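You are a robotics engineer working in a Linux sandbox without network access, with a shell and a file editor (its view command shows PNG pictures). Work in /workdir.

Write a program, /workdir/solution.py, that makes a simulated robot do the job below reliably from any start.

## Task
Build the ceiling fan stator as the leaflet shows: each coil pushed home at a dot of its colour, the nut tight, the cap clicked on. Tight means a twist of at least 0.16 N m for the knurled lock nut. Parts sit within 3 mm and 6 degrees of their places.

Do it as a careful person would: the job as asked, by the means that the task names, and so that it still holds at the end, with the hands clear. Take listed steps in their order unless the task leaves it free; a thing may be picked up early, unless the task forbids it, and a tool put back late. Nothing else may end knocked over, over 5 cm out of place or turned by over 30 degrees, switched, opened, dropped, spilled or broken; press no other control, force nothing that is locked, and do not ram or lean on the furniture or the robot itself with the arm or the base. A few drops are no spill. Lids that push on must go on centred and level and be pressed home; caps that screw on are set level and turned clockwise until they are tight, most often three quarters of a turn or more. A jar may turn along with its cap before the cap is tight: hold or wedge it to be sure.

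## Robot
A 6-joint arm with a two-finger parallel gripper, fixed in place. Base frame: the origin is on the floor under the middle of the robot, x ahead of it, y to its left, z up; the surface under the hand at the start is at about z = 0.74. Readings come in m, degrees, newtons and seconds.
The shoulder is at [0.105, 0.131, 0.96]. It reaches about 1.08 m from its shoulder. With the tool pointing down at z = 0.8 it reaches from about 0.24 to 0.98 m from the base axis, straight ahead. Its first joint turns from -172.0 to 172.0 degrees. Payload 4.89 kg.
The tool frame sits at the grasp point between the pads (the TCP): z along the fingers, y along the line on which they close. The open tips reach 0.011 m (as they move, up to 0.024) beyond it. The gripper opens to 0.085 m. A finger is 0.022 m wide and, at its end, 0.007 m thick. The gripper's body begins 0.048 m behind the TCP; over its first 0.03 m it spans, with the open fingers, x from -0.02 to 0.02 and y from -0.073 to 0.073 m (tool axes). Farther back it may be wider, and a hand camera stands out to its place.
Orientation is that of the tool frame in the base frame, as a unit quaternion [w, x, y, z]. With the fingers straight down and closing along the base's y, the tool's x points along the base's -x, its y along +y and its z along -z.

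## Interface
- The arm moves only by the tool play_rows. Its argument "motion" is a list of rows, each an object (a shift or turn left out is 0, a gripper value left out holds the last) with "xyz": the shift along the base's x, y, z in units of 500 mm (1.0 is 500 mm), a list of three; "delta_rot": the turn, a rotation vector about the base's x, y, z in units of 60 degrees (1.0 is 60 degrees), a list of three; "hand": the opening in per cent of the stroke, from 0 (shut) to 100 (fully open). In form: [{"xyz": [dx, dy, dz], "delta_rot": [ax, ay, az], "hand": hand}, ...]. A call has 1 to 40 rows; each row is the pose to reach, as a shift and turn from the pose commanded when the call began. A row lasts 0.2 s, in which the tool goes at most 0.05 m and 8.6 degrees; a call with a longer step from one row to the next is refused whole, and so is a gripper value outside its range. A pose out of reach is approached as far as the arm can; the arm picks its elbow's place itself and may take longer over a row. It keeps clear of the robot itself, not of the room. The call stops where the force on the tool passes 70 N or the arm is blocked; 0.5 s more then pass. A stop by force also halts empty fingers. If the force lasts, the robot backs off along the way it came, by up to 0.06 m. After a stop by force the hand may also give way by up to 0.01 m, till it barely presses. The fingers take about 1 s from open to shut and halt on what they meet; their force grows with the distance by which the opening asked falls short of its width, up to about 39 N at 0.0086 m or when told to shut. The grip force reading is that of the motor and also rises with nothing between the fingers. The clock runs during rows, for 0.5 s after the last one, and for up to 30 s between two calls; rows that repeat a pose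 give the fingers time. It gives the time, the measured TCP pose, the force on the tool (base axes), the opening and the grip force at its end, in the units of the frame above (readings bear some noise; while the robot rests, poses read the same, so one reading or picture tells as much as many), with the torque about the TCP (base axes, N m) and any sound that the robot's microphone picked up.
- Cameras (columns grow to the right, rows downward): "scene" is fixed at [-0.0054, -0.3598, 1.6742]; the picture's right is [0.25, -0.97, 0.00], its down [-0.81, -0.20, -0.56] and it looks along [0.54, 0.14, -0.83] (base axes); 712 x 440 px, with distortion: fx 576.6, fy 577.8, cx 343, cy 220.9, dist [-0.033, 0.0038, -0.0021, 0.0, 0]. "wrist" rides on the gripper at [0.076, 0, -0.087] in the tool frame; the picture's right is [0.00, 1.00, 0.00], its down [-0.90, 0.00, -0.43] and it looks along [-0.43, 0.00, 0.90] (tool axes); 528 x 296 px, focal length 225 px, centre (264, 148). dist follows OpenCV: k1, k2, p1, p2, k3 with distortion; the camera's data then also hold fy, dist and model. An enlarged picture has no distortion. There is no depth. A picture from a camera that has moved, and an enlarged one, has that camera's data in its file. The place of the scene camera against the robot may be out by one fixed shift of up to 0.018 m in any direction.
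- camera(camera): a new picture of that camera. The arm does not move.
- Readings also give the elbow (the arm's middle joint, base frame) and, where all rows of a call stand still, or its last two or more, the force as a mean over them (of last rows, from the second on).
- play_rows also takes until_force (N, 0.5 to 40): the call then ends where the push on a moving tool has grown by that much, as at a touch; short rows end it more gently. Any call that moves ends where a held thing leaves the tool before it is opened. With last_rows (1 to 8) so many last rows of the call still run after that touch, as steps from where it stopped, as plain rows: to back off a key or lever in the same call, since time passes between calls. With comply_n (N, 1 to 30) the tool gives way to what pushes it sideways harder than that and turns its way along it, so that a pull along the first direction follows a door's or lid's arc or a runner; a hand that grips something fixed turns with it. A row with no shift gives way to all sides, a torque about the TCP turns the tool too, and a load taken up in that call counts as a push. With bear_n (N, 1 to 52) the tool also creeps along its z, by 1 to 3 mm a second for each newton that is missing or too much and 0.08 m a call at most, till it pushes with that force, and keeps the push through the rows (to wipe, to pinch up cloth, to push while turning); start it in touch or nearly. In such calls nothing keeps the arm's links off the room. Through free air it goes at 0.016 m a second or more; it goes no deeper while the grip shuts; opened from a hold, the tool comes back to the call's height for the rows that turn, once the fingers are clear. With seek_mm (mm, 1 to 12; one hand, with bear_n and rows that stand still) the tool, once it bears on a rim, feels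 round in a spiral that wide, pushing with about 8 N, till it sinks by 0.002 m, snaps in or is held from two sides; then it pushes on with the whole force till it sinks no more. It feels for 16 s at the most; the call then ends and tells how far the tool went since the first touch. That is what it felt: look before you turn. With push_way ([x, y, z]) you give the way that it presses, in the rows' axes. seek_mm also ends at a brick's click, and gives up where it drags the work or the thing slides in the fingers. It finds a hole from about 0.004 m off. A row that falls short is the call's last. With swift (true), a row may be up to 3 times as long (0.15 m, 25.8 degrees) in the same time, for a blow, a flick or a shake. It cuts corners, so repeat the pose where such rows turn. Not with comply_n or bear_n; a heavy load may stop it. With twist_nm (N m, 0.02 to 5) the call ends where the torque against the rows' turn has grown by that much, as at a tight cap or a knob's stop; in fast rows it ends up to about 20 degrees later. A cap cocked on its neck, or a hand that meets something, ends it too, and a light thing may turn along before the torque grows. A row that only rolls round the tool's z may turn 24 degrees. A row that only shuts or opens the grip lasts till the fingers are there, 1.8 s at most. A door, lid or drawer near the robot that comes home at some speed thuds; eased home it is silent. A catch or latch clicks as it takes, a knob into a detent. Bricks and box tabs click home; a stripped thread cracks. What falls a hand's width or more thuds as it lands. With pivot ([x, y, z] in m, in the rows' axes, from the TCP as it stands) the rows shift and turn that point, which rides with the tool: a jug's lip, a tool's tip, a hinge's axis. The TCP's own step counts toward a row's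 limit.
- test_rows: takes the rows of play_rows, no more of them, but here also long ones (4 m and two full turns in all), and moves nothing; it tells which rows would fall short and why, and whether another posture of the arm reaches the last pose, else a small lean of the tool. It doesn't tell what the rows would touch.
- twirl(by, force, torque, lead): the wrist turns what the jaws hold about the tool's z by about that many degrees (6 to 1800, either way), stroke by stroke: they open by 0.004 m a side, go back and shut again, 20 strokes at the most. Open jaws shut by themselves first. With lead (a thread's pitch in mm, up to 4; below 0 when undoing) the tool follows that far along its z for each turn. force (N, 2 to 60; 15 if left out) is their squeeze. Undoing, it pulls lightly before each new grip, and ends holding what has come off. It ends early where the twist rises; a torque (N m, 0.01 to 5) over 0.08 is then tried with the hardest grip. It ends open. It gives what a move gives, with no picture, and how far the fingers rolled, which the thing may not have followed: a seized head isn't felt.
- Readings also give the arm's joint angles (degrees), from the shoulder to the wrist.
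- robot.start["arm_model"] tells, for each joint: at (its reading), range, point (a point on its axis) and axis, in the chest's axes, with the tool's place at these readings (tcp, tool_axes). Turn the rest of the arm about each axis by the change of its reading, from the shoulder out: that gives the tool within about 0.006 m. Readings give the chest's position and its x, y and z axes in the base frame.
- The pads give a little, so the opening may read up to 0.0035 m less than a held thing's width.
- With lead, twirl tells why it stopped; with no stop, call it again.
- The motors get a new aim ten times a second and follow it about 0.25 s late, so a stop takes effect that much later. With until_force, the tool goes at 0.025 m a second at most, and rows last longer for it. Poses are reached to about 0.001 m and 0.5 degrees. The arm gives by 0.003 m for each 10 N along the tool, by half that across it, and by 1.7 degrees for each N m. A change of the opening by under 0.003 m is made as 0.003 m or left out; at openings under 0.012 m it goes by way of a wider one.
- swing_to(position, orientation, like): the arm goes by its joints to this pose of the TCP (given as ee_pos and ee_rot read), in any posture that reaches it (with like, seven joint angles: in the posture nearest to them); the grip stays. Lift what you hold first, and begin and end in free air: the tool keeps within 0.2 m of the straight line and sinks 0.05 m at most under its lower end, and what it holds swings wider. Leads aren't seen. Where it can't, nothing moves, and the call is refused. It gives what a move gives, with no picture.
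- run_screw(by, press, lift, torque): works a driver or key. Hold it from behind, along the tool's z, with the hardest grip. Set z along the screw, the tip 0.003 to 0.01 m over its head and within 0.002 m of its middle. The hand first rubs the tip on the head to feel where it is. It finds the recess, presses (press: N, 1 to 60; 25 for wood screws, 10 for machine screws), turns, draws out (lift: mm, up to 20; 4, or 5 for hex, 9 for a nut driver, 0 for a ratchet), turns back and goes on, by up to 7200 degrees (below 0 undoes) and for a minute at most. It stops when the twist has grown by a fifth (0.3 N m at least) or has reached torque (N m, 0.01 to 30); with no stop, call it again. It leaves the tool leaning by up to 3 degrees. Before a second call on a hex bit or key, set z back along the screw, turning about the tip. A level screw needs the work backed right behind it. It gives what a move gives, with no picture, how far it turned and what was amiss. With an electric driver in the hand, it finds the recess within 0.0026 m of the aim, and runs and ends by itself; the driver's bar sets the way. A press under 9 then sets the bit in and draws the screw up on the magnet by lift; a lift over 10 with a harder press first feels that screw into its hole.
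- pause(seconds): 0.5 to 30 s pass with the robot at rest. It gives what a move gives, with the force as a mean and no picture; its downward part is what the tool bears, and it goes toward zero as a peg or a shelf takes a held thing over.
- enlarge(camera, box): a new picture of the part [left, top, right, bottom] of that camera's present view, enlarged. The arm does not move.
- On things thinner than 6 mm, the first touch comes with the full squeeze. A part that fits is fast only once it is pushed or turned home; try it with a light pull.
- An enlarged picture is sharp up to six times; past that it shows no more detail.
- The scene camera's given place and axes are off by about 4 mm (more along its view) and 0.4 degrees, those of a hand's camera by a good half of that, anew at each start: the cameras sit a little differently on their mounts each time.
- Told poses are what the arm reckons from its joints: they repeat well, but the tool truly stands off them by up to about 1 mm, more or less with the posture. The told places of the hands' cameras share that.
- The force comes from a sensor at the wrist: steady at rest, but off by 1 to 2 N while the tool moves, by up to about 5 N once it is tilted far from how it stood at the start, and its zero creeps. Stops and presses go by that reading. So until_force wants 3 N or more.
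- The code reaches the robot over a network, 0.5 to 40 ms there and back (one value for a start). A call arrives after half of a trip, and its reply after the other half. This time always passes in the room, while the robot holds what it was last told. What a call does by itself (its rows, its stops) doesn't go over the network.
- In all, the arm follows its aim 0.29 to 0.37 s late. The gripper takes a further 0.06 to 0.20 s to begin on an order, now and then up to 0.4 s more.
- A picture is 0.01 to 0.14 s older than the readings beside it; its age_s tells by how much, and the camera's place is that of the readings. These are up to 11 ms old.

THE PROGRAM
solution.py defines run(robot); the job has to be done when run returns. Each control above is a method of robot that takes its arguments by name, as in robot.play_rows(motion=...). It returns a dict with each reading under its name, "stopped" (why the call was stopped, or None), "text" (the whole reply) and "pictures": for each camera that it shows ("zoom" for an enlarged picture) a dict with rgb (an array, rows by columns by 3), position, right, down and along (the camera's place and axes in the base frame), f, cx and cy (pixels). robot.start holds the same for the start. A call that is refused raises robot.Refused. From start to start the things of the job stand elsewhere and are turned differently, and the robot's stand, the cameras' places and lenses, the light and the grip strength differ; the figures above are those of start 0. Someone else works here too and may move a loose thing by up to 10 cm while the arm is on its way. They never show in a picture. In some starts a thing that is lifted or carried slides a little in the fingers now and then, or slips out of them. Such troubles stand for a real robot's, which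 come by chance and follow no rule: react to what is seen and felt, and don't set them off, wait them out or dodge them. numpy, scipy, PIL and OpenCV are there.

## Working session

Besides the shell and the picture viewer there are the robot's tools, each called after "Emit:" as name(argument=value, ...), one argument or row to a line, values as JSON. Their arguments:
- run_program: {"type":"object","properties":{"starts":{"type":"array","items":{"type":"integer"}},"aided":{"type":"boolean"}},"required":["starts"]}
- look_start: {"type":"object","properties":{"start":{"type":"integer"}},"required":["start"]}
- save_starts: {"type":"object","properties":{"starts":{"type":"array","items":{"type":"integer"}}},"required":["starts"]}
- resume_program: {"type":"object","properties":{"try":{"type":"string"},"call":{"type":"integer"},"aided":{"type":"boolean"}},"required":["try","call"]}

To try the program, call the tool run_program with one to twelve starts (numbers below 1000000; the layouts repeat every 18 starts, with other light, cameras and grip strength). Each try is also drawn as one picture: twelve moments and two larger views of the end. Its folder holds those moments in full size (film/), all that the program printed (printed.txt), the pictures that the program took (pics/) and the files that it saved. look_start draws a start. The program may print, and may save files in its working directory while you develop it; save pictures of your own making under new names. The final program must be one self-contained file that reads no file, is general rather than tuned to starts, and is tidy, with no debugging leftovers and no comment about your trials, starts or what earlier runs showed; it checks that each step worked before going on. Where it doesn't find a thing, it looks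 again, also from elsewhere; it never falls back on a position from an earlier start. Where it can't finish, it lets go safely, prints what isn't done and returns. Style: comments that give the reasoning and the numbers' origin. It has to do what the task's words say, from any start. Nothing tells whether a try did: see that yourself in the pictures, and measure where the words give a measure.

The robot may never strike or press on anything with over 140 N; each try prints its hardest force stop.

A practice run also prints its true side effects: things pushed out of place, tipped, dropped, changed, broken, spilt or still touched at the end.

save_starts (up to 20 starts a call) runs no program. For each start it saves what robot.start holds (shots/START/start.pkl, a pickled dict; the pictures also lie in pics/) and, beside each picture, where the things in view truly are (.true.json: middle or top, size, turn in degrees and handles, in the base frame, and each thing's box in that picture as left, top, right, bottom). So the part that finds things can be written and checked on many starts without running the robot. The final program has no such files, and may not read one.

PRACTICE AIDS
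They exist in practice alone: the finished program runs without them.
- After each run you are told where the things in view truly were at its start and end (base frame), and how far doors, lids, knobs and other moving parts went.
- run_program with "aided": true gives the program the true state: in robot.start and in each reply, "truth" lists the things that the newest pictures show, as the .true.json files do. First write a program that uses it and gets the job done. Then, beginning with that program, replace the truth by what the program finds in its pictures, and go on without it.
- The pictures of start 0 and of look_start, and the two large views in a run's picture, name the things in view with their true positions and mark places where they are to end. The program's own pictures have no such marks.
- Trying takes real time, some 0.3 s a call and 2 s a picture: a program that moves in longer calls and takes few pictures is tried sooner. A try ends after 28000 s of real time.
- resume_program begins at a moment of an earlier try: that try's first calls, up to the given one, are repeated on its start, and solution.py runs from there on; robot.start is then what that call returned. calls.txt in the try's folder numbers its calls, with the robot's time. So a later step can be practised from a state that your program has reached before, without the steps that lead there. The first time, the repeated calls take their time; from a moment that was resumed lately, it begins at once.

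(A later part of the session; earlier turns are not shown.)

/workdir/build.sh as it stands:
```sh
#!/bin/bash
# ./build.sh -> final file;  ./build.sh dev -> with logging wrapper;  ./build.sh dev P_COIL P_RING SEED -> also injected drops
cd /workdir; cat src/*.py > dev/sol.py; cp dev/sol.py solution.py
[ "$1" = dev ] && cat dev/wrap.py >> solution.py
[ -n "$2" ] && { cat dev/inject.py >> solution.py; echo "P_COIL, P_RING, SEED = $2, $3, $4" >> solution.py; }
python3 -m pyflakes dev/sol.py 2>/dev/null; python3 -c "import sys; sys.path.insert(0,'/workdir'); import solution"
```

View /workdir/pics/a.png

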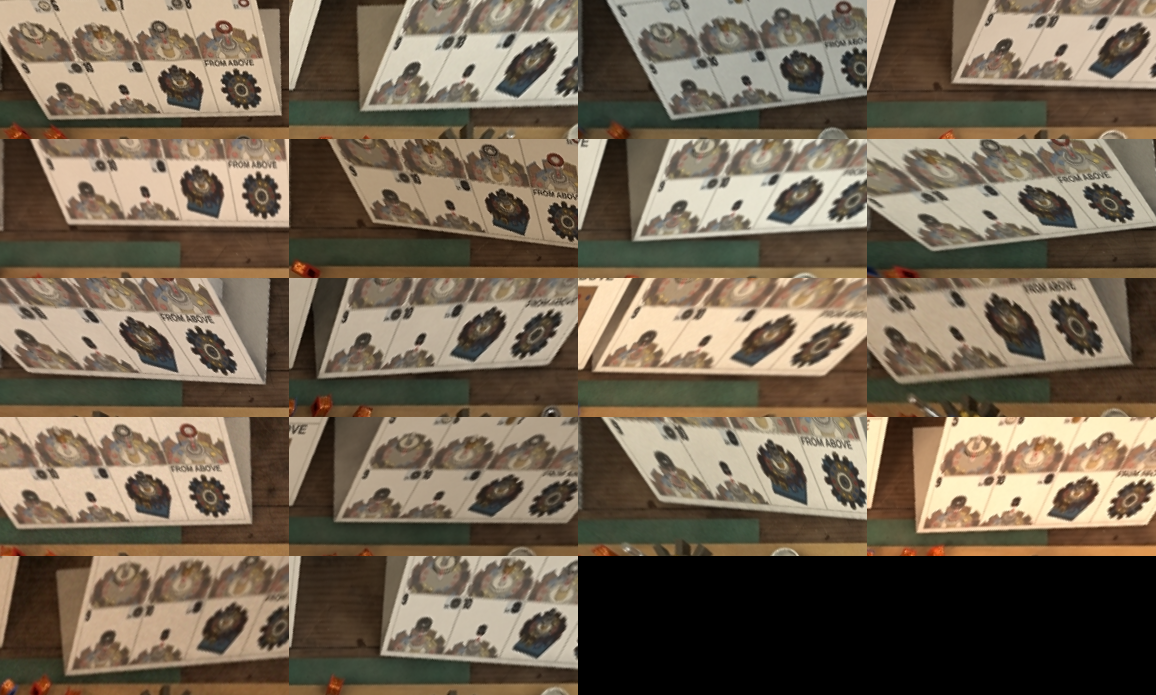

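```bash
cd /workdir && ./build.sh dev 0.1 0.6 2
```

```text
(no output)
```

Emit:
run_program(
  starts=[60,61,64,65,68,70,59,66,56,69,55,72],
  aided=true,
)

```text
start 60: the program ran to its end; ended at 1738 s after 1088 calls; force stops 0; side effects: none; picture: runs/021_start60/film.png
truly, at the start (base frame, m): red coil middle [0.96, -0.206, 0.766], turned 128.0 degrees; red coil middle [0.976, -0.17, 0.766], turned -45.0 degrees; yellow coil middle [0.989, -0.098, 0.766], turned 84.0 degrees; yellow coil middle [0.888, -0.191, 0.766], turned -8.0 degrees; blue coil middle [0.841, 0.063, 0.754], turned 100.0 degrees; blue coil middle [0.999, -0.026, 0.751], turned -166.0 degrees; red coil middle [0.786, 0.013, 0.754], turned -59.0 degrees; red coil middle [0.933, -0.127, 0.766], turned -135.0 degrees; yellow coil middle [0.852, -0.124, 0.766], turned -45.0 degrees; yellow coil middle [0.891, -0.085, 0.766], turned -45.0 degrees; blue coil middle [1.015, -0.131, 0.766], turned -45.0 degrees; blue coil middle [0.718, -0.051, 0.751], turned -122.0 degrees; joint cup middle [0.737, -0.424, 0.757], turned 161.0 degrees; shaft spacer middle [0.595, -0.309, 0.762], turned -126.0 degrees; shaft bearing middle [0.665, -0.341, 0.757], turned 148.0 degrees; fibre washer middle [0.569, -0.449, 0.763], turned -135.0 degrees
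truly, at the end (base frame, m): red coil middle [0.813, -0.234, 0.809], turned -135.0 degrees; red coil middle [0.73, -0.318, 0.809], turned 45.0 degrees; yellow coil middle [0.813, -0.318, 0.809], turned 135.0 degrees; yellow coil middle [0.756, -0.219, 0.809], turned -75.0 degrees; blue coil middle [0.828, -0.261, 0.809], turned 15.0 degrees; blue coil middle [0.828, -0.292, 0.809], turned 165.0 degrees; red coil middle [0.756, -0.333, 0.809], turned -105.0 degrees; red coil middle [0.786, -0.219, 0.809], turned 75.0 degrees; yellow coil middle [0.73, -0.234, 0.809], turned -45.0 degrees; yellow coil middle [0.786, -0.333, 0.809], turned 105.0 degrees; blue coil middle [0.714, -0.26, 0.809], turned -15.0 degrees; blue coil middle [0.714, -0.291, 0.809], turned -165.0 degrees; joint cup middle [0.771, -0.276, 0.821], turned 170.0 degrees; shaft spacer middle [0.771, -0.276, 0.829], turned -55.0 degrees; shaft bearing middle [0.771, -0.276, 0.844], turned 117.0 degrees; fibre washer middle [0.771, -0.276, 0.851], turned -104.0 degrees
76 Trying again: the coil has slid too far in the fingers
202 Trying again: the part slipped out of the fingers
295 Trying again: the coil has slid too far in the fingers
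367 Trying again: the part slipped out of the fingers
453 Trying again: the coil has slid too far in the fingers
581 Trying again: the part slipped out of the fingers
643 Trying again: the part slipped out of the fingers
705 Trying again: the part slipped out of the fingers
873 Trying again: the part slipped out of the fingers
903 Trying again: the part slipped out of the fingers
1085 Gave up: no loose nut is to be seen. Not done: nut, cap, last check

start 61: the program ran to its end; ended at 1611 s after 851 calls; force stops 0; side effects: none; picture: runs/021_start61/film.png
truly, at the start (base frame, m): red coil middle [0.89, -0.305, 0.766], turned -112.0 degrees; red coil middle [0.905, -0.24, 0.766], turned -45.0 degrees; yellow coil middle [0.961, -0.133, 0.751], turned -47.0 degrees; yellow coil middle [0.789, -0.243, 0.766], turned -45.0 degrees; blue coil middle [0.854, -0.069, 0.766], turned 121.0 degrees; blue coil middle [0.859, -0.117, 0.766], turned -45.0 degrees; red coil middle [0.776, -0.145, 0.766], turned -132.0 degrees; red coil middle [0.863, -0.198, 0.766], turned -135.0 degrees; yellow coil middle [0.781, -0.194, 0.766], turned -45.0 degrees; yellow coil middle [0.82, -0.156, 0.766], turned -45.0 degrees; blue coil middle [0.95, -0.257, 0.766], turned -95.0 degrees; blue coil middle [0.706, -0.129, 0.766], turned -140.0 degrees; joint cup middle [0.665, -0.479, 0.757], turned -130.0 degrees; shaft spacer middle [0.61, -0.518, 0.762], turned -111.0 degrees; shaft bearing middle [0.588, -0.439, 0.757], turned 161.0 degrees; fibre washer middle [0.499, -0.52, 0.763], turned -135.0 degrees
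truly, at the end (base frame, m): red coil middle [0.742, -0.305, 0.809], turned -135.0 degrees; red coil middle [0.684, -0.403, 0.809], turned 74.0 degrees; yellow coil middle [0.741, -0.389, 0.809], turned -46.0 degrees; yellow coil middle [0.686, -0.289, 0.809], turned -76.0 degrees; blue coil middle [0.758, -0.333, 0.809], turned 14.0 degrees; blue coil middle [0.757, -0.363, 0.809], turned 164.0 degrees; red coil middle [0.716, -0.29, 0.809], turned 75.0 degrees; red coil middle [0.658, -0.388, 0.809], turned -135.0 degrees; yellow coil middle [0.659, -0.304, 0.809], turned -46.0 degrees; yellow coil middle [0.715, -0.404, 0.809], turned 105.0 degrees; blue coil middle [0.643, -0.361, 0.809], turned 15.0 degrees; blue coil middle [0.644, -0.33, 0.809], turned 164.0 degrees; joint cup middle [0.7, -0.347, 0.821], turned -95.0 degrees; shaft spacer middle [0.7, -0.346, 0.829], turned -91.0 degrees; shaft bearing middle [0.7, -0.347, 0.844], turned -144.0 degrees; knurled lock nut middle [0.7, -0.347, 0.859], turned -121.0 degrees
81 Trying again: the part slipped out of the fingers
214 Trying again: the fingers did not close on the yellow coil
613 Trying again: the part slipped out of the fingers
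679 Trying again: the part slipped out of the fingers
718 Trying again: the part slipped out of the fingers
848 The stator is built.

start 64: the program ran to its end; ended at 1690 s after 867 calls; force stops 0; side effects: none; picture: runs/021_start64/film.png
truly, at the start (base frame, m): red coil middle [0.824, -0.163, 0.766], turned -59.0 degrees; red coil middle [0.87, -0.135, 0.766], turned -45.0 degrees; yellow coil middle [0.88, -0.077, 0.766], turned -9.0 degrees; yellow coil middle [0.788, -0.131, 0.766], turned -135.0 degrees; blue coil middle [0.732, 0.105, 0.751], turned -123.0 degrees; blue coil middle [0.824, -0.011, 0.766], turned -45.0 degrees; red coil middle [0.709, 0.06, 0.754], turned 86.0 degrees; red coil middle [0.827, -0.092, 0.766], turned -135.0 degrees; yellow coil middle [0.746, -0.089, 0.766], turned -45.0 degrees; yellow coil middle [0.785, -0.05, 0.766], turned -45.0 degrees; blue coil middle [0.951, -0.1, 0.766], turned -126.0 degrees; blue coil middle [0.706, -0.002, 0.766], turned -143.0 degrees; joint cup middle [0.561, -0.46, 0.757], turned -166.0 degrees; shaft spacer middle [0.616, -0.376, 0.762], turned 36.0 degrees; shaft bearing middle [0.544, -0.306, 0.757], turned -59.0 degrees; fibre washer middle [0.463, -0.414, 0.763], turned -135.0 degrees
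truly, at the end (base frame, m): red coil middle [0.706, -0.199, 0.809], turned -135.0 degrees; red coil middle [0.622, -0.282, 0.809], turned 45.0 degrees; yellow coil middle [0.706, -0.283, 0.809], turned -45.0 degrees; yellow coil middle [0.649, -0.184, 0.809], turned 105.0 degrees; blue coil middle [0.721, -0.226, 0.809], turned 15.0 degrees; blue coil middle [0.607, -0.256, 0.809], turned 15.0 degrees; red coil middle [0.648, -0.298, 0.809], turned -105.0 degrees; red coil middle [0.68, -0.184, 0.809], turned 75.0 degrees; yellow coil middle [0.623, -0.199, 0.809], turned -45.0 degrees; yellow coil middle [0.679, -0.298, 0.809], turned 105.0 degrees; blue coil middle [0.721, -0.256, 0.809], turned -15.0 degrees; blue coil middle [0.607, -0.225, 0.809], turned 165.0 degrees; joint cup middle [0.664, -0.24, 0.821], turned -78.0 degrees; shaft spacer middle [0.664, -0.241, 0.829], turned 62.0 degrees; shaft bearing middle [0.664, -0.241, 0.844], turned -78.0 degrees; knurled lock nut middle [0.664, -0.241, 0.859], turned -34.0 degrees
425 Trying again: the part slipped out of the fingers
570 Trying again: the part slipped out of the fingers
681 Trying again: the part slipped out of the fingers
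719 Trying again: the part slipped out of the fingers
782 Trying again: the part slipped out of the fingers
864 The stator is built.

start 65: the program ran to its end; ended at 1421 s after 870 calls; force stops 0; side effects: lc cop was pushed out of place; picture: runs/021_start65/film.png
truly, at the start (base frame, m): red coil middle [0.921, -0.293, 0.766], turned 38.0 degrees; red coil middle [0.976, -0.241, 0.766], turned -45.0 degrees; yellow coil middle [1.037, -0.14, 0.751], turned 147.0 degrees; yellow coil middle [0.894, -0.237, 0.766], turned -135.0 degrees; blue coil middle [0.84, -0.013, 0.754], turned -166.0 degrees; blue coil middle [0.917, -0.148, 0.766], turned -27.0 degrees; red coil middle [0.845, -0.13, 0.766], turned -1.0 degrees; red coil middle [0.933, -0.198, 0.766], turned -135.0 degrees; yellow coil middle [0.822, -0.222, 0.766], turned 6.0 degrees; yellow coil middle [0.877, -0.176, 0.766], turned -60.0 degrees; blue coil middle [1.063, -0.169, 0.751], turned 131.0 degrees; blue coil middle [0.752, -0.105, 0.754], turned -79.0 degrees; joint cup middle [0.682, -0.542, 0.757], turned -64.0 degrees; shaft spacer middle [0.503, -0.511, 0.762], turned -151.0 degrees; shaft bearing middle [0.713, -0.454, 0.757], turned 85.0 degrees; fibre washer middle [0.569, -0.52, 0.763], turned -135.0 degrees
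truly, at the end (base frame, m): red coil middle [0.813, -0.305, 0.809], turned 44.0 degrees; red coil middle [0.754, -0.403, 0.809], turned 74.0 degrees; yellow coil middle [0.812, -0.389, 0.809], turned -46.0 degrees; yellow coil middle [0.73, -0.304, 0.809], turned 134.0 degrees; blue coil middle [0.827, -0.363, 0.809], turned 164.0 degrees; blue coil middle [0.714, -0.33, 0.809], turned -16.0 degrees; red coil middle [0.728, -0.388, 0.809], turned 44.0 degrees; red coil middle [0.787, -0.29, 0.809], turned 74.0 degrees; yellow coil middle [0.757, -0.289, 0.809], turned 104.0 degrees; yellow coil middle [0.785, -0.404, 0.809], turned 104.0 degrees; blue coil middle [0.828, -0.332, 0.809], turned -166.0 degrees; blue coil middle [0.713, -0.361, 0.809], turned 14.0 degrees; joint cup middle [0.771, -0.346, 0.821], turned -51.0 degrees; shaft spacer middle [0.503, -0.511, 0.762], turned -151.0 degrees; shaft bearing middle [0.713, -0.454, 0.757], turned 85.0 degrees; fibre washer middle [0.569, -0.52, 0.763], turned -135.0 degrees
73 Trying again: the part slipped out of the fingers
635 Trying again: the part slipped out of the fingers
761 Trying again: the fingers did not close on the joint cup
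774 Trying again: the fingers did not close on the joint cup
787 Trying again: the fingers did not close on the joint cup
800 Trying again: the fingers did not close on the joint cup
813 Trying again: the fingers did not close on the joint cup
827 Trying again: the fingers did not close on the joint cup
841 Trying again: the fingers did not close on the joint cup
854 Trying again: the fingers did not close on the joint cup
867 Trying again: the fingers did not close on the joint cup
867 Gave up: the fingers did not close on the joint cup. Not done: joint cup, spacer, bearing,

start 68: the program ran to its end; ended at 1901 s after 1076 calls; force stops 0; side effects: none; picture: runs/021_start68/film.png
truly, at the start (base frame, m): red coil middle [0.777, -0.247, 0.766], turned 161.0 degrees; red coil middle [0.799, -0.205, 0.766], turned -45.0 degrees; yellow coil middle [0.811, -0.1, 0.766], turned 128.0 degrees; yellow coil middle [0.716, -0.185, 0.766], turned 40.0 degrees; blue coil middle [0.726, 0.04, 0.751], turned -74.0 degrees; blue coil middle [0.753, -0.081, 0.766], turned -45.0 degrees; red coil middle [0.66, -0.028, 0.766], turned 13.0 degrees; red coil middle [0.767, -0.137, 0.766], turned -90.0 degrees; yellow coil middle [0.65, -0.151, 0.766], turned 77.0 degrees; yellow coil middle [0.714, -0.12, 0.766], turned -45.0 degrees; blue coil middle [0.845, -0.13, 0.766], turned -70.0 degrees; blue coil middle [0.622, -0.102, 0.766], turned -98.0 degrees; joint cup middle [0.558, -0.459, 0.757], turned -144.0 degrees; shaft spacer middle [0.388, -0.418, 0.762], turned 169.0 degrees; shaft bearing middle [0.499, -0.378, 0.757], turned 116.0 degrees; fibre washer middle [0.392, -0.484, 0.763], turned -135.0 degrees
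truly, at the end (base frame, m): red coil middle [0.636, -0.269, 0.809], turned 45.0 degrees; red coil middle [0.61, -0.254, 0.809], turned -105.0 degrees; yellow coil middle [0.636, -0.353, 0.809], turned 135.0 degrees; yellow coil middle [0.553, -0.269, 0.809], turned 135.0 degrees; blue coil middle [0.652, -0.296, 0.809], turned 15.0 degrees; blue coil middle [0.651, -0.327, 0.809], turned 165.0 degrees; red coil middle [0.579, -0.368, 0.809], turned 75.0 degrees; red coil middle [0.553, -0.353, 0.809], turned 45.0 degrees; yellow coil middle [0.58, -0.254, 0.809], turned 105.0 degrees; yellow coil middle [0.609, -0.368, 0.809], turned 105.0 degrees; blue coil middle [0.537, -0.326, 0.809], turned 15.0 degrees; blue coil middle [0.538, -0.295, 0.809], turned -15.0 degrees; joint cup middle [0.595, -0.311, 0.821], turned -125.0 degrees; shaft spacer middle [0.595, -0.311, 0.829], turned -65.0 degrees; shaft bearing middle [0.595, -0.311, 0.844], turned -166.0 degrees; knurled lock nut middle [0.595, -0.311, 0.859], turned -70.0 degrees
153 Trying again: the coil does not go onto its tooth
350 Trying again: the part slipped out of the fingers
369 Trying again: the part slipped out of the fingers
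387 Trying again: the part slipped out of the fingers
407 Trying again: the part slipped out of the fingers
499 Trying again: the part slipped out of the fingers
561 Trying again: the fingers did not close on the blue coil
772 Trying again: the part slipped out of the fingers
790 Trying again: the part slipped out of the fingers
826 Trying again: the part slipped out of the fingers
865 Trying again: the arm was stopped in row 4: the arm was blocked; the commanded pose is now the measured 
997 Trying again: the part slipped out of the fingers
1073 The stator is built.

start 70: the program ran to its end; ended at 1215 s after 749 calls; force stops 0; side effects: none; picture: runs/021_start70/film.png
truly, at the start (base frame, m): red coil middle [0.826, -0.199, 0.766], turned 36.0 degrees; red coil middle [0.879, -0.176, 0.766], turned -97.0 degrees; yellow coil middle [0.905, -0.048, 0.766], turned 1.0 degrees; yellow coil middle [0.772, -0.132, 0.766], turned -78.0 degrees; blue coil middle [0.738, 0.098, 0.754], turned -87.0 degrees; blue coil middle [0.846, 0.001, 0.766], turned -89.0 degrees; red coil middle [0.709, 0.03, 0.766], turned 9.0 degrees; red coil middle [0.844, -0.091, 0.766], turned -168.0 degrees; yellow coil middle [0.727, -0.105, 0.766], turned 28.0 degrees; yellow coil middle [0.785, -0.049, 0.766], turned -45.0 degrees; blue coil middle [0.919, -0.132, 0.766], turned -3.0 degrees; blue coil middle [0.675, -0.033, 0.766], turned 114.0 degrees; joint cup middle [0.522, -0.358, 0.757], turned 79.0 degrees; shaft spacer middle [0.452, -0.497, 0.751], turned 134.0 degrees; shaft bearing middle [0.366, -0.388, 0.755], turned 17.0 degrees; fibre washer middle [0.463, -0.414, 0.763], turned -135.0 degrees
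truly, at the end (base frame, m): red coil middle [0.707, -0.198, 0.809], turned -135.0 degrees; red coil middle [0.68, -0.183, 0.809], turned -105.0 degrees; yellow coil middle [0.707, -0.283, 0.809], turned -45.0 degrees; yellow coil middle [0.622, -0.199, 0.809], turned -44.0 degrees; blue coil middle [0.722, -0.225, 0.809], turned 15.0 degrees; blue coil middle [0.723, -0.256, 0.809], turned 165.0 degrees; red coil middle [0.65, -0.298, 0.809], turned -105.0 degrees; red coil middle [0.622, -0.284, 0.809], turned -137.0 degrees; yellow coil middle [0.649, -0.183, 0.809], turned -74.0 degrees; yellow coil middle [0.68, -0.298, 0.809], turned 106.0 degrees; blue coil middle [0.606, -0.257, 0.809], turned 15.0 degrees; blue coil middle [0.606, -0.226, 0.809], turned 165.0 degrees; joint cup middle [0.665, -0.241, 0.821], turned 79.0 degrees; shaft spacer middle [0.665, -0.241, 0.829], turned -122.0 degrees; shaft bearing middle [0.366, -0.389, 0.754], turned 19.0 degrees; fibre washer middle [0.463, -0.414, 0.763], turned -135.0 degrees
52 Trying again: the fingers did not close on the red coil
218 Trying again: the part slipped out of the fingers
423 Trying again: a finger met something on its way down
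561 Trying again: the part slipped out of the fingers
586 Trying again: the part slipped out of the fingers
665 Trying again: the part slipped out of the fingers
746 Gave up: no loose bearing is to be seen. Not done: bearing, washer, nut, cap, last check

start 59: the program ran to its end; ended at 1430 s after 799 calls; force stops 0; side effects: none; picture: runs/021_start59/film.png
truly, at the start (base frame, m): red coil middle [0.843, -0.376, 0.766], turned 113.0 degrees; red coil middle [0.925, -0.347, 0.766], turned 23.0 degrees; yellow coil middle [0.902, -0.23, 0.766], turned -135.0 degrees; yellow coil middle [0.812, -0.328, 0.766], turned -149.0 degrees; blue coil middle [0.776, -0.125, 0.766], turned -14.0 degrees; blue coil middle [0.884, -0.174, 0.766], turned 172.0 degrees; red coil middle [0.687, -0.153, 0.751], turned -95.0 degrees; red coil middle [0.863, -0.269, 0.766], turned -135.0 degrees; yellow coil middle [0.727, -0.266, 0.766], turned 32.0 degrees; yellow coil middle [0.82, -0.226, 0.766], turned -45.0 degrees; blue coil middle [1.0, -0.251, 0.751], turned -179.0 degrees; blue coil middle [0.69, -0.218, 0.766], turned -159.0 degrees; joint cup middle [0.578, -0.562, 0.757], turned 179.0 degrees; shaft spacer middle [0.505, -0.653, 0.762], turned -171.0 degrees; shaft bearing middle [0.554, -0.447, 0.757], turned -82.0 degrees; fibre washer middle [0.498, -0.591, 0.763], turned -135.0 degrees
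truly, at the end (base frame, m): red coil middle [0.746, -0.377, 0.817], turned 38.0 degrees; red coil middle [0.653, -0.451, 0.817], turned -141.0 degrees; yellow coil middle [0.736, -0.46, 0.817], turned 128.0 degrees; yellow coil middle [0.691, -0.355, 0.817], turned 99.0 degrees; blue coil middle [0.64, -0.423, 0.817], turned 7.0 degrees; blue coil middle [0.755, -0.436, 0.817], turned 159.0 degrees; red coil middle [0.678, -0.47, 0.817], turned -110.0 degrees; red coil middle [0.722, -0.358, 0.817], turned 69.0 degrees; yellow coil middle [0.663, -0.368, 0.817], turned -51.0 degrees; yellow coil middle [0.708, -0.473, 0.817], turned 98.0 degrees; blue coil middle [0.758, -0.406, 0.817], turned -171.0 degrees; blue coil middle [0.645, -0.392, 0.817], turned 159.0 degrees; joint cup middle [0.699, -0.414, 0.829], turned -171.0 degrees; shaft spacer middle [0.7, -0.414, 0.837], turned -160.0 degrees; shaft bearing middle [0.555, -0.411, 0.757], turned -82.0 degrees; fibre washer middle [0.498, -0.591, 0.763], turned -135.0 degrees
325 Trying again: the part slipped out of the fingers
579 Trying again: the part slipped out of the fingers
625 Trying again: the bearing does not go onto the shaft
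652 Trying again: a finger met something on its way down
670 Trying again: a finger met something on its way down
688 Trying again: a finger met something on its way down
706 Trying again: a finger met something on its way down
724 Trying again: a finger met something on its way down
742 Trying again: a finger met something on its way down
760 Trying again: a finger met something on its way down
778 Trying again: a finger met something on its way down
796 Trying again: a finger met something on its way down
796 Gave up: a finger met something on its way down. Not done: bearing, washer, nut, cap, last

start 66: the program ran to its end; ended at 978 s after 639 calls; force stops 0; side effects: none; picture: runs/021_start66/film.png
truly, at the start (base frame, m): red coil middle [0.865, -0.232, 0.766], turned -89.0 degrees; red coil middle [0.922, -0.19, 0.766], turned -142.0 degrees; yellow coil middle [0.885, -0.08, 0.766], turned -10.0 degrees; yellow coil middle [0.824, -0.166, 0.766], turned -135.0 degrees; blue coil middle [0.765, -0.002, 0.766], turned -122.0 degrees; blue coil middle [0.844, -0.054, 0.766], turned -136.0 degrees; red coil middle [0.778, -0.043, 0.766], turned -135.0 degrees; red coil middle [0.863, -0.127, 0.766], turned -135.0 degrees; yellow coil middle [0.781, -0.124, 0.766], turned -45.0 degrees; yellow coil middle [0.82, -0.085, 0.766], turned -45.0 degrees; blue coil middle [0.944, -0.131, 0.766], turned -45.0 degrees; blue coil middle [0.694, 0.005, 0.751], turned -124.0 degrees; joint cup middle [0.643, -0.393, 0.757], turned -55.0 degrees; shaft spacer middle [0.551, -0.47, 0.762], turned -120.0 degrees; shaft bearing middle [0.527, -0.528, 0.757], turned -149.0 degrees; fibre washer middle [0.498, -0.449, 0.763], turned -135.0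 degrees
truly, at the end (base frame, m): red coil middle [0.741, -0.233, 0.809], turned -135.0 degrees; red coil middle [0.658, -0.317, 0.809], turned -135.0 degrees; yellow coil middle [0.742, -0.317, 0.809], turned -45.0 degrees; yellow coil middle [0.685, -0.218, 0.809], turned 105.0 degrees; blue coil middle [0.643, -0.29, 0.809], turned -165.0 degrees; blue coil middle [0.643, -0.26, 0.809], turned 165.0 degrees; red coil middle [0.684, -0.332, 0.809], turned 75.0 degrees; red coil middle [0.716, -0.218, 0.809], turned 75.0 degrees; yellow coil middle [0.658, -0.233, 0.809], turned -45.0 degrees; yellow coil middle [0.715, -0.332, 0.809], turned 105.0 degrees; blue coil middle [0.757, -0.291, 0.809], turned 165.0 degrees; blue coil middle [0.757, -0.26, 0.809], turned 15.0 degrees; joint cup middle [0.7, -0.275, 0.821], turned 1.0 degrees; shaft spacer middle [0.551, -0.47, 0.762], turned -120.0 degrees; shaft bearing middle [0.527, -0.528, 0.757], turned -149.0 degrees; fibre washer middle [0.498, -0.449, 0.763], turned -135.0 degrees
271 Trying again: the fingers did not close on the yellow coil
542 Trying again: the part slipped out of the fingers
636 Gave up: no loose joint cup is to be seen. Not done: joint cup, spacer, bearing, washer, n

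start 56: the program ran to its end; ended at 1574 s after 829 calls; force stops 0; side effects: none; picture: runs/021_start56/film.png
truly, at the start (base frame, m): red coil middle [0.901, -0.157, 0.766], turned 105.0 degrees; red coil middle [0.885, -0.097, 0.766], turned -79.0 degrees; yellow coil middle [0.94, 0.039, 0.751], turned -34.0 degrees; yellow coil middle [0.812, -0.129, 0.766], turned -78.0 degrees; blue coil middle [0.799, 0.092, 0.766], turned 126.0 degrees; blue coil middle [0.859, 0.025, 0.766], turned -45.0 degrees; red coil middle [0.732, 0.043, 0.766], turned -71.0 degrees; red coil middle [0.863, -0.034, 0.766], turned 178.0 degrees; yellow coil middle [0.781, -0.053, 0.766], turned -45.0 degrees; yellow coil middle [0.82, -0.014, 0.766], turned -45.0 degrees; blue coil middle [0.962, -0.101, 0.766], turned -75.0 degrees; blue coil middle [0.749, 0.003, 0.766], turned 39.0 degrees; joint cup middle [0.62, -0.418, 0.757], turned -31.0 degrees; shaft spacer middle [0.579, -0.277, 0.762], turned 18.0 degrees; shaft bearing middle [0.551, -0.325, 0.757], turned -135.0 degrees; fibre washer middle [0.498, -0.378, 0.763], turned -135.0 degrees
truly, at the end (base frame, m): red coil middle [0.742, -0.163, 0.809], turned 45.0 degrees; red coil middle [0.715, -0.148, 0.809], turned -104.0 degrees; yellow coil middle [0.743, -0.247, 0.809], turned 135.0 degrees; yellow coil middle [0.684, -0.149, 0.809], turned -74.0 degrees; blue coil middle [0.757, -0.189, 0.809], turned 16.0 degrees; blue coil middle [0.643, -0.221, 0.809], turned 15.0 degrees; red coil middle [0.686, -0.263, 0.809], turned 75.0 degrees; red coil middle [0.659, -0.248, 0.809], turned 45.0 degrees; yellow coil middle [0.658, -0.164, 0.809], turned -45.0 degrees; yellow coil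 middle [0.716, -0.262, 0.809], turned 105.0 degrees; blue coil middle [0.757, -0.22, 0.809], turned -14.0 degrees; blue coil middle [0.643, -0.191, 0.809], turned -15.0 degrees; joint cup middle [0.7, -0.205, 0.821], turned -15.0 degrees; shaft spacer middle [0.7, -0.205, 0.829], turned 0.0 degrees; shaft bearing middle [0.701, -0.205, 0.844], turned -118.0 degrees; knurled lock nut middle [0.7, -0.205, 0.858], turned -17.0 degrees
103 Trying again: the fingers did not close on the red coil
724 Trying again: the part slipped out of the fingers
826 The stator is built.

start 69: the program ran to its end; ended at 1760 s after 1037 calls; force stops 0; side effects: none; picture: runs/021_start69/film.png
truly, at the start (base frame, m): red coil middle [0.911, -0.276, 0.766], turned -34.0 degrees; red coil middle [0.944, -0.234, 0.766], turned 118.0 degrees; yellow coil middle [0.955, -0.124, 0.766], turned 126.0 degrees; yellow coil middle [0.859, -0.202, 0.766], turned -135.0 degrees; blue coil middle [0.848, 0.004, 0.766], turned 179.0 degrees; blue coil middle [0.931, -0.07, 0.766], turned -78.0 degrees; red coil middle [0.735, -0.03, 0.751], turned -124.0 degrees; red coil middle [0.899, -0.176, 0.766], turned 136.0 degrees; yellow coil middle [0.798, -0.161, 0.766], turned 138.0 degrees; yellow coil middle [0.885, -0.101, 0.766], turned 141.0 degrees; blue coil middle [0.996, -0.182, 0.766], turned 121.0 degrees; blue coil middle [0.706, -0.086, 0.754], turned -72.0 degrees; joint cup middle [0.631, -0.463, 0.757], turned 40.0 degrees; shaft spacer middle [0.485, -0.472, 0.762], turned 119.0 degrees; shaft bearing middle [0.593, -0.39, 0.757], turned 56.0 degrees; fibre washer middle [0.534, -0.484, 0.763], turned -135.0 degrees
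truly, at the end (base frame, m): red coil middle [0.72, -0.368, 0.809], turned -105.0 degrees; red coil middle [0.777, -0.269, 0.809], turned 45.0 degrees; yellow coil middle [0.777, -0.353, 0.809], turned 135.0 degrees; yellow coil middle [0.694, -0.269, 0.809], turned 135.0 degrees; blue coil middle [0.678, -0.326, 0.809], turned -165.0 degrees; blue coil middle [0.793, -0.296, 0.809], turned -165.0 degrees; red coil middle [0.694, -0.353, 0.809], turned 45.0 degrees; red coil middle [0.751, -0.254, 0.809], turned 75.0 degrees; yellow coil middle [0.721, -0.254, 0.809], turned 105.0 degrees; yellow coil middle [0.75, -0.368, 0.809], turned -75.0 degrees; blue coil middle [0.679, -0.295, 0.809], turned 165.0 degrees; blue coil middle [0.792, -0.327, 0.809], turned -15.0 degrees; joint cup middle [0.736, -0.311, 0.821], turned 50.0 degrees; shaft spacer middle [0.736, -0.311, 0.829], turned 147.0 degrees; shaft bearing middle [0.736, -0.311, 0.844], turned 70.0 degrees; fibre washer middle [0.524, -0.516, 0.753], turned -136.0 degrees
52 Trying again: the fingers did not close on the red coil
675 Trying again: the part slipped out of the fingers
735 Trying again: the part slipped out of the fingers
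835 Trying again: the washer will not stand
904 Trying again: the fingers did not close on the washer
916 Trying again: the part slipped out of the fingers
939 Trying again: the fingers did not close on the washer
959 Trying again: the fingers did not close on the washer
978 Trying again: the fingers did not close on the washer
998 Trying again: the fingers did not close on the washer
1016 Trying again: a finger met something on its way down
1034 Trying again: a finger met something on its way down
1034 Gave up: a finger met something on its way down. Not done: washer, nut, cap, last check

start 55: the program ran to its end; ended at 1367 s after 743 calls; force stops 0; side effects: none; picture: runs/021_start55/film.png
truly, at the start (base frame, m): red coil middle [0.749, -0.183, 0.766], turned -90.0 degrees; red coil middle [0.799, -0.135, 0.766], turned -45.0 degrees; yellow coil middle [0.795, -0.053, 0.766], turned -135.0 degrees; yellow coil middle [0.718, -0.131, 0.766], turned -135.0 degrees; blue coil middle [0.668, 0.093, 0.754], turned 73.0 degrees; blue coil middle [0.753, -0.011, 0.766], turned -45.0 degrees; red coil middle [0.655, 0.035, 0.766], turned 142.0 degrees; red coil middle [0.732, -0.087, 0.766], turned -31.0 degrees; yellow coil middle [0.675, -0.089, 0.766], turned -45.0 degrees; yellow coil middle [0.709, -0.023, 0.766], turned -5.0 degrees; blue coil middle [0.883, -0.056, 0.751], turned 170.0 degrees; blue coil middle [0.613, -0.086, 0.766], turned -149.0 degrees; joint cup middle [0.484, -0.485, 0.757], turned 165.0 degrees; shaft spacer middle [0.452, -0.377, 0.762], turned -159.0 degrees; shaft bearing middle [0.472, -0.312, 0.757], turned -82.0 degrees; fibre washer middle [0.392, -0.414, 0.763], turned -135.0 degrees
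truly, at the end (base frame, m): red coil middle [0.636, -0.199, 0.809], turned -135.0 degrees; red coil middle [0.552, -0.283, 0.809], turned 45.0 degrees; yellow coil middle [0.635, -0.283, 0.809], turned 135.0 degrees; yellow coil middle [0.579, -0.184, 0.809], turned 105.0 degrees; blue coil middle [0.651, -0.257, 0.809], turned 165.0 degrees; blue coil middle [0.537, -0.256, 0.809], turned 15.0 degrees; red coil middle [0.578, -0.298, 0.809], turned -105.0 degrees; red coil middle [0.61, -0.184, 0.809], turned -105.0 degrees; yellow coil middle [0.553, -0.199, 0.809], turned -45.0 degrees; yellow coil middle [0.609, -0.298, 0.809], turned 105.0 degrees; blue coil middle [0.651, -0.226, 0.809], turned -165.0 degrees; blue coil middle [0.537, -0.225, 0.809], turned 165.0 degrees; joint cup middle [0.594, -0.241, 0.821], turned -171.0 degrees; shaft spacer middle [0.595, -0.241, 0.829], turned -150.0 degrees; shaft bearing middle [0.594, -0.241, 0.844], turned -111.0 degrees; knurled lock nut middle [0.594, -0.241, 0.858], turned 6.0 degrees
335 Trying again: the part slipped out of the fingers
511 Trying again: the part slipped out of the fingers
740 The stator is built.

start 72: the program ran to its end; ended at 1529 s after 754 calls; force stops 0; side effects: none; picture: runs/021_start72/film.png
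truly, at the start (base frame, m): red coil middle [0.767, -0.279, 0.766], turned 87.0 degrees; red coil middle [0.817, -0.235, 0.766], turned 82.0 degrees; yellow coil middle [0.793, -0.101, 0.766], turned -75.0 degrees; yellow coil middle [0.694, -0.183, 0.766], turned 48.0 degrees; blue coil middle [0.732, 0.03, 0.751], turned 118.0 degrees; blue coil middle [0.789, -0.031, 0.751], turned -121.0 degrees; red coil middle [0.672, -0.078, 0.766], turned -135.0 degrees; red coil middle [0.739, -0.163, 0.766], turned -113.0 degrees; yellow coil middle [0.664, -0.139, 0.766], turned 78.0 degrees; yellow coil middle [0.714, -0.12, 0.766], turned -45.0 degrees; blue coil middle [0.878, -0.183, 0.766], turned 7.0 degrees; blue coil middle [0.598, -0.052, 0.76], turned 87.0 degrees; joint cup middle [0.421, -0.57, 0.757], turned 126.0 degrees; shaft spacer middle [0.548, -0.434, 0.762], turned -78.0 degrees; shaft bearing middle [0.525, -0.504, 0.757], turned -135.0 degrees; fibre washer middle [0.392, -0.484, 0.763], turned -135.0 degrees
truly, at the end (base frame, m): red coil middle [0.636, -0.27, 0.809], turned 45.0 degrees; red coil middle [0.552, -0.353, 0.809], turned -135.0 degrees; yellow coil middle [0.636, -0.354, 0.809], turned -45.0 degrees; yellow coil middle [0.58, -0.255, 0.809], turned -75.0 degrees; blue coil middle [0.651, -0.297, 0.809], turned -165.0 degrees; blue coil middle [0.651, -0.328, 0.809], turned 165.0 degrees; red coil middle [0.578, -0.369, 0.809], turned -105.0 degrees; red coil middle [0.61, -0.255, 0.809], turned -105.0 degrees; yellow coil middle [0.553, -0.27, 0.809], turned 135.0 degrees; yellow coil middle [0.609, -0.369, 0.809], turned 105.0 degrees; blue coil middle [0.537, -0.296, 0.809], turned -15.0 degrees; blue coil middle [0.537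, -0.327, 0.809], turned 15.0 degrees; joint cup middle [0.594, -0.312, 0.821], turned 173.0 degrees; shaft spacer middle [0.594, -0.312, 0.829], turned -46.0 degrees; shaft bearing middle [0.594, -0.312, 0.844], turned -118.0 degrees; knurled lock nut middle [0.594, -0.312, 0.858], turned -112.0 degrees
129 Trying again: the fingers did not close on the red coil
649 Trying again: the part slipped out of the fingers
751 The stator is built.
```

```bash
cd /workdir
echo == 59; sed -n '/^#578 /,/^#626 /p' runs/021_start59/log.txt | grep -v enlarge | sed 's/the force on the tool changed by as much as was asked.*/F/' | cut -c1-170
```

```text
== 59
#578 1025.3 play_ 24  [0.6998, -0.4168, 0.866] [0.9, 1.0, 1.6] 0.0 0.0297 0.0 
#579 1026.9 play_ 1  [0.6996, -0.4169, 0.866] [-0.6, 0.2, 2.3] -0.02 0.0149 29.5 
* INJECT spacer from shaft 0 z 0.866 [0.7, -0.416, 0.866]
* PRINT Trying again: the part slipped out of the fingers
#580 1028.4 play_ 6  [0.7003, -0.4173, 0.939] [0.4, 1.0, 1.1] -0.01 0.0 24.2 ['stopped in row 6: the held thing left the tool; the commanded pose is now the measured one'
#581 1029.7 play_ 3  [0.6994, -0.417, 0.9358] [0.2, 0.8, 0.9] 0.0 0.0 24.2 
#582 1031.5 play_ 5  [0.685, -0.4429, 1.0153] [0.5, 1.2, -0.3] -0.01 0.0848 0.0 
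#584 1033.0 play_ 4  [0.7098, -0.3885, 1.0159] [0.9, 0.8, 0.5] 0.0 0.0848 0.0 
#586 1035.8 play_ 5  [0.6998, -0.4169, 0.938] [0.5, 1.6, 0.7] 0.0 0.0848 0.0 
#587 1037.5 play_ 1  [0.6998, -0.4168, 0.9381] [0.6, 1.2, 0.8] -0.01 0.0192 0.1 
#588 1042.0 play_ 20 {'until_force': 4} [0.6999, -0.4166, 0.87] [0.6, 0.8, 1.8] -0.01 0.0192 0.0 ['stopped in row 20: F
#589 1043.1 play_ 1  [0.7, -0.4165, 0.87] [0.7, 1.1, 0.8] 0.0 0.0273 0.1 
#590 1045.0 play_ 6  [0.7, -0.4166, 0.9384] [0.7, 0.7, 0.6] -0.02 0.0273 0.0 
* touch spacer () 7.5 False
#591 1047.4 play_ 8  [0.5718, -0.4706, 0.9257] [0.0, 1.3, 0.4] -0.01 0.0853 0.1 
#592 1048.7 play_ 3  [0.572, -0.4705, 0.9237] [0.2, 1.2, 0.1] 0.0 0.0853 0.1 
#594 1050.1 play_ 3  [0.5718, -0.4705, 0.9257] [0.1, 1.0, -0.1] -0.02 0.0853 0.1 
#595 1051.6 play_ 4  [0.5721, -0.4209, 0.9255] [1.1, 0.2, 0.3] -0.01 0.0853 0.1 
#596 1052.9 play_ 3  [0.572, -0.4205, 0.9236] [0.7, 1.1, 0.8] -0.01 0.0853 0.1 
#598 1054.3 play_ 3  [0.5719, -0.4207, 0.9256] [0.7, 0.4, 0.5] -0.02 0.0853 0.0 
#599 1056.0 play_ 5  [0.5714, -0.3053, 0.926] [0.3, 0.6, 0.8] -0.01 0.0853 0.2 
#600 1057.3 play_ 3  [0.5713, -0.3055, 0.9239] [0.3, 0.9, 0.5] -0.01 0.0853 0.1 
* examine bearing [0.554, -0.446, 0.757] tilt 0 yaw 180 q 0.59 rest 1 -> bearing [0.554, -0.446, 0.757] tilt 0 yaw 0 q 0.91 rest 1 [('shaft bearing', [-0.0, 1.2, -0.0], -
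* pick bearing final True tilt -0 w 35.0 open 47.0 gap 6.2 skew 0 lean -0 then -0 roll -9
#602 1059.3 play_ 3  [0.5714, -0.3057, 0.9258] [0.4, 0.5, 0.3] -0.02 0.0853 0.1 
#603 1061.6 play_ 8  [0.5537, -0.4456, 0.9253] [0.5, 0.9, 0.9] -0.01 0.0473 0.1 
#604 1063.5 play_ 6  [0.554, -0.4457, 0.8122] [0.2, 0.9, 0.4] 0.01 0.0473 0.1 
#605 1065.7 play_ 7 {'until_force': 5} [0.5541, -0.4457, 0.7777] [0.7, 1.0, 0.7] 0.01 0.0473 0.0 
#606 1067.0 play_ 1  [0.5541, -0.4457, 0.7777] [0.9, 1.1, 0.8] 0.0 0.0348 29.7 
#607 1068.5 play_ 4  [0.5542, -0.4456, 0.8128] [1.1, 1.3, 0.0] -0.02 0.0348 29.5 
#608 1069.9 play_ 3  [0.5537, -0.4455, 0.8273] [0.4, 0.5, -0.2] -0.03 0.0348 29.6 
#609 1071.4 play_ 4  [0.5775, -0.4411, 0.8645] [0.1, 0.7, 0.1] -0.02 0.0348 29.8 
#610 1073.7 play_ 8  [0.6998, -0.4161, 0.9241] [-0.3, 0.5, 0.4] -0.01 0.0348 29.3 
#611 1076.8 play_ 22 {'until_force': 18} [0.7003, -0.4149, 0.9006] [0.0, 3.8, 1.6] 0.04 0.034 29.8 ['stopped in row 13: F
#612 1078.1 play_ 3  [0.7003, -0.415, 0.9007] [0.5, 5.6, 0.6] 0.01 0.034 29.7 
#613 1079.4 play_ 3  [0.7002, -0.4152, 0.9007] [3.7, 9.3, -1.0] -0.02 0.034 29.2 
#614 1086.2 play_ 5 {'bear_n': 18, 'seek_mm': 3} [0.7005, -0.4144, 0.8999] [0.2, 0.9, 2.3] -0.01 0.034 29.5 ['the tool went since the first touch: [0.0, 0.0009, -0.0007]'
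#615 1087.8 play_ 15 {'until_force': 18} [0.7004, -0.4146, 0.8995] [0.4, 0.2, 1.2] 0.04 0.034 30.3 ['stopped in row 5: F
#616 1089.3 play_ 4  [0.7001, -0.4151, 0.8996] [0.7, 3.1, -1.6] 0.07 0.034 29.2 
#617 1090.6 play_ 3  [0.7001, -0.4152, 0.8996] [0.9, 5.6, -3.2] 0.04 0.034 29.9 
#618 1097.4 play_ 5 {'bear_n': 18, 'seek_mm': 3} [0.7002, -0.4149, 0.8989] [0.4, 1.1, 2.7] 0.02 0.034 30.4 ['the tool went since the first touch: [-0.0002, 0.0003, -0.000
#619 1099.0 play_ 14 {'until_force': 18} [0.7001, -0.4149, 0.8985] [0.6, 0.9, 1.0] 0.01 0.034 30.3 ['stopped in row 5: F
#620 1100.3 play_ 3  [0.7004, -0.4151, 0.8985] [1.3, 3.4, -2.2] -0.08 0.034 29.4 
#621 1101.6 play_ 3  [0.7002, -0.4154, 0.8985] [0.8, 8.5, -3.1] -0.01 0.034 29.7 
#622 1109.0 play_ 5 {'bear_n': 18, 'seek_mm': 3} [0.6995, -0.4152, 0.8979] [0.3, 1.3, 1.0] 0.0 0.034 30.0 ['the tool went since the first touch: [-0.0004, 0.0004, -0.0007
#623 1110.7 play_ 5  [0.7007, -0.4164, 0.9235] [0.3, 0.5, 0.1] -0.01 0.0335 29.4 
#624 1112.0 play_ 3  [0.6999, -0.4166, 0.9236] [0.3, 0.6, -0.4] -0.01 0.0335 29.8 
#625 1114.1 play_ 7  [0.5775, -0.441, 0.924] [0.7, 0.8, 0.1] -0.01 0.0335 29.7 
* PRINT Trying again: the bearing does not go onto the shaft
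* set_down [0.557, -0.412, 0.777] 0.2s
#626 1116.2 play_ 6  [0.5562, -0.4114, 0.8268] [0.1, 0.0, 0.7] 0.0 0.0335 29.9 
```

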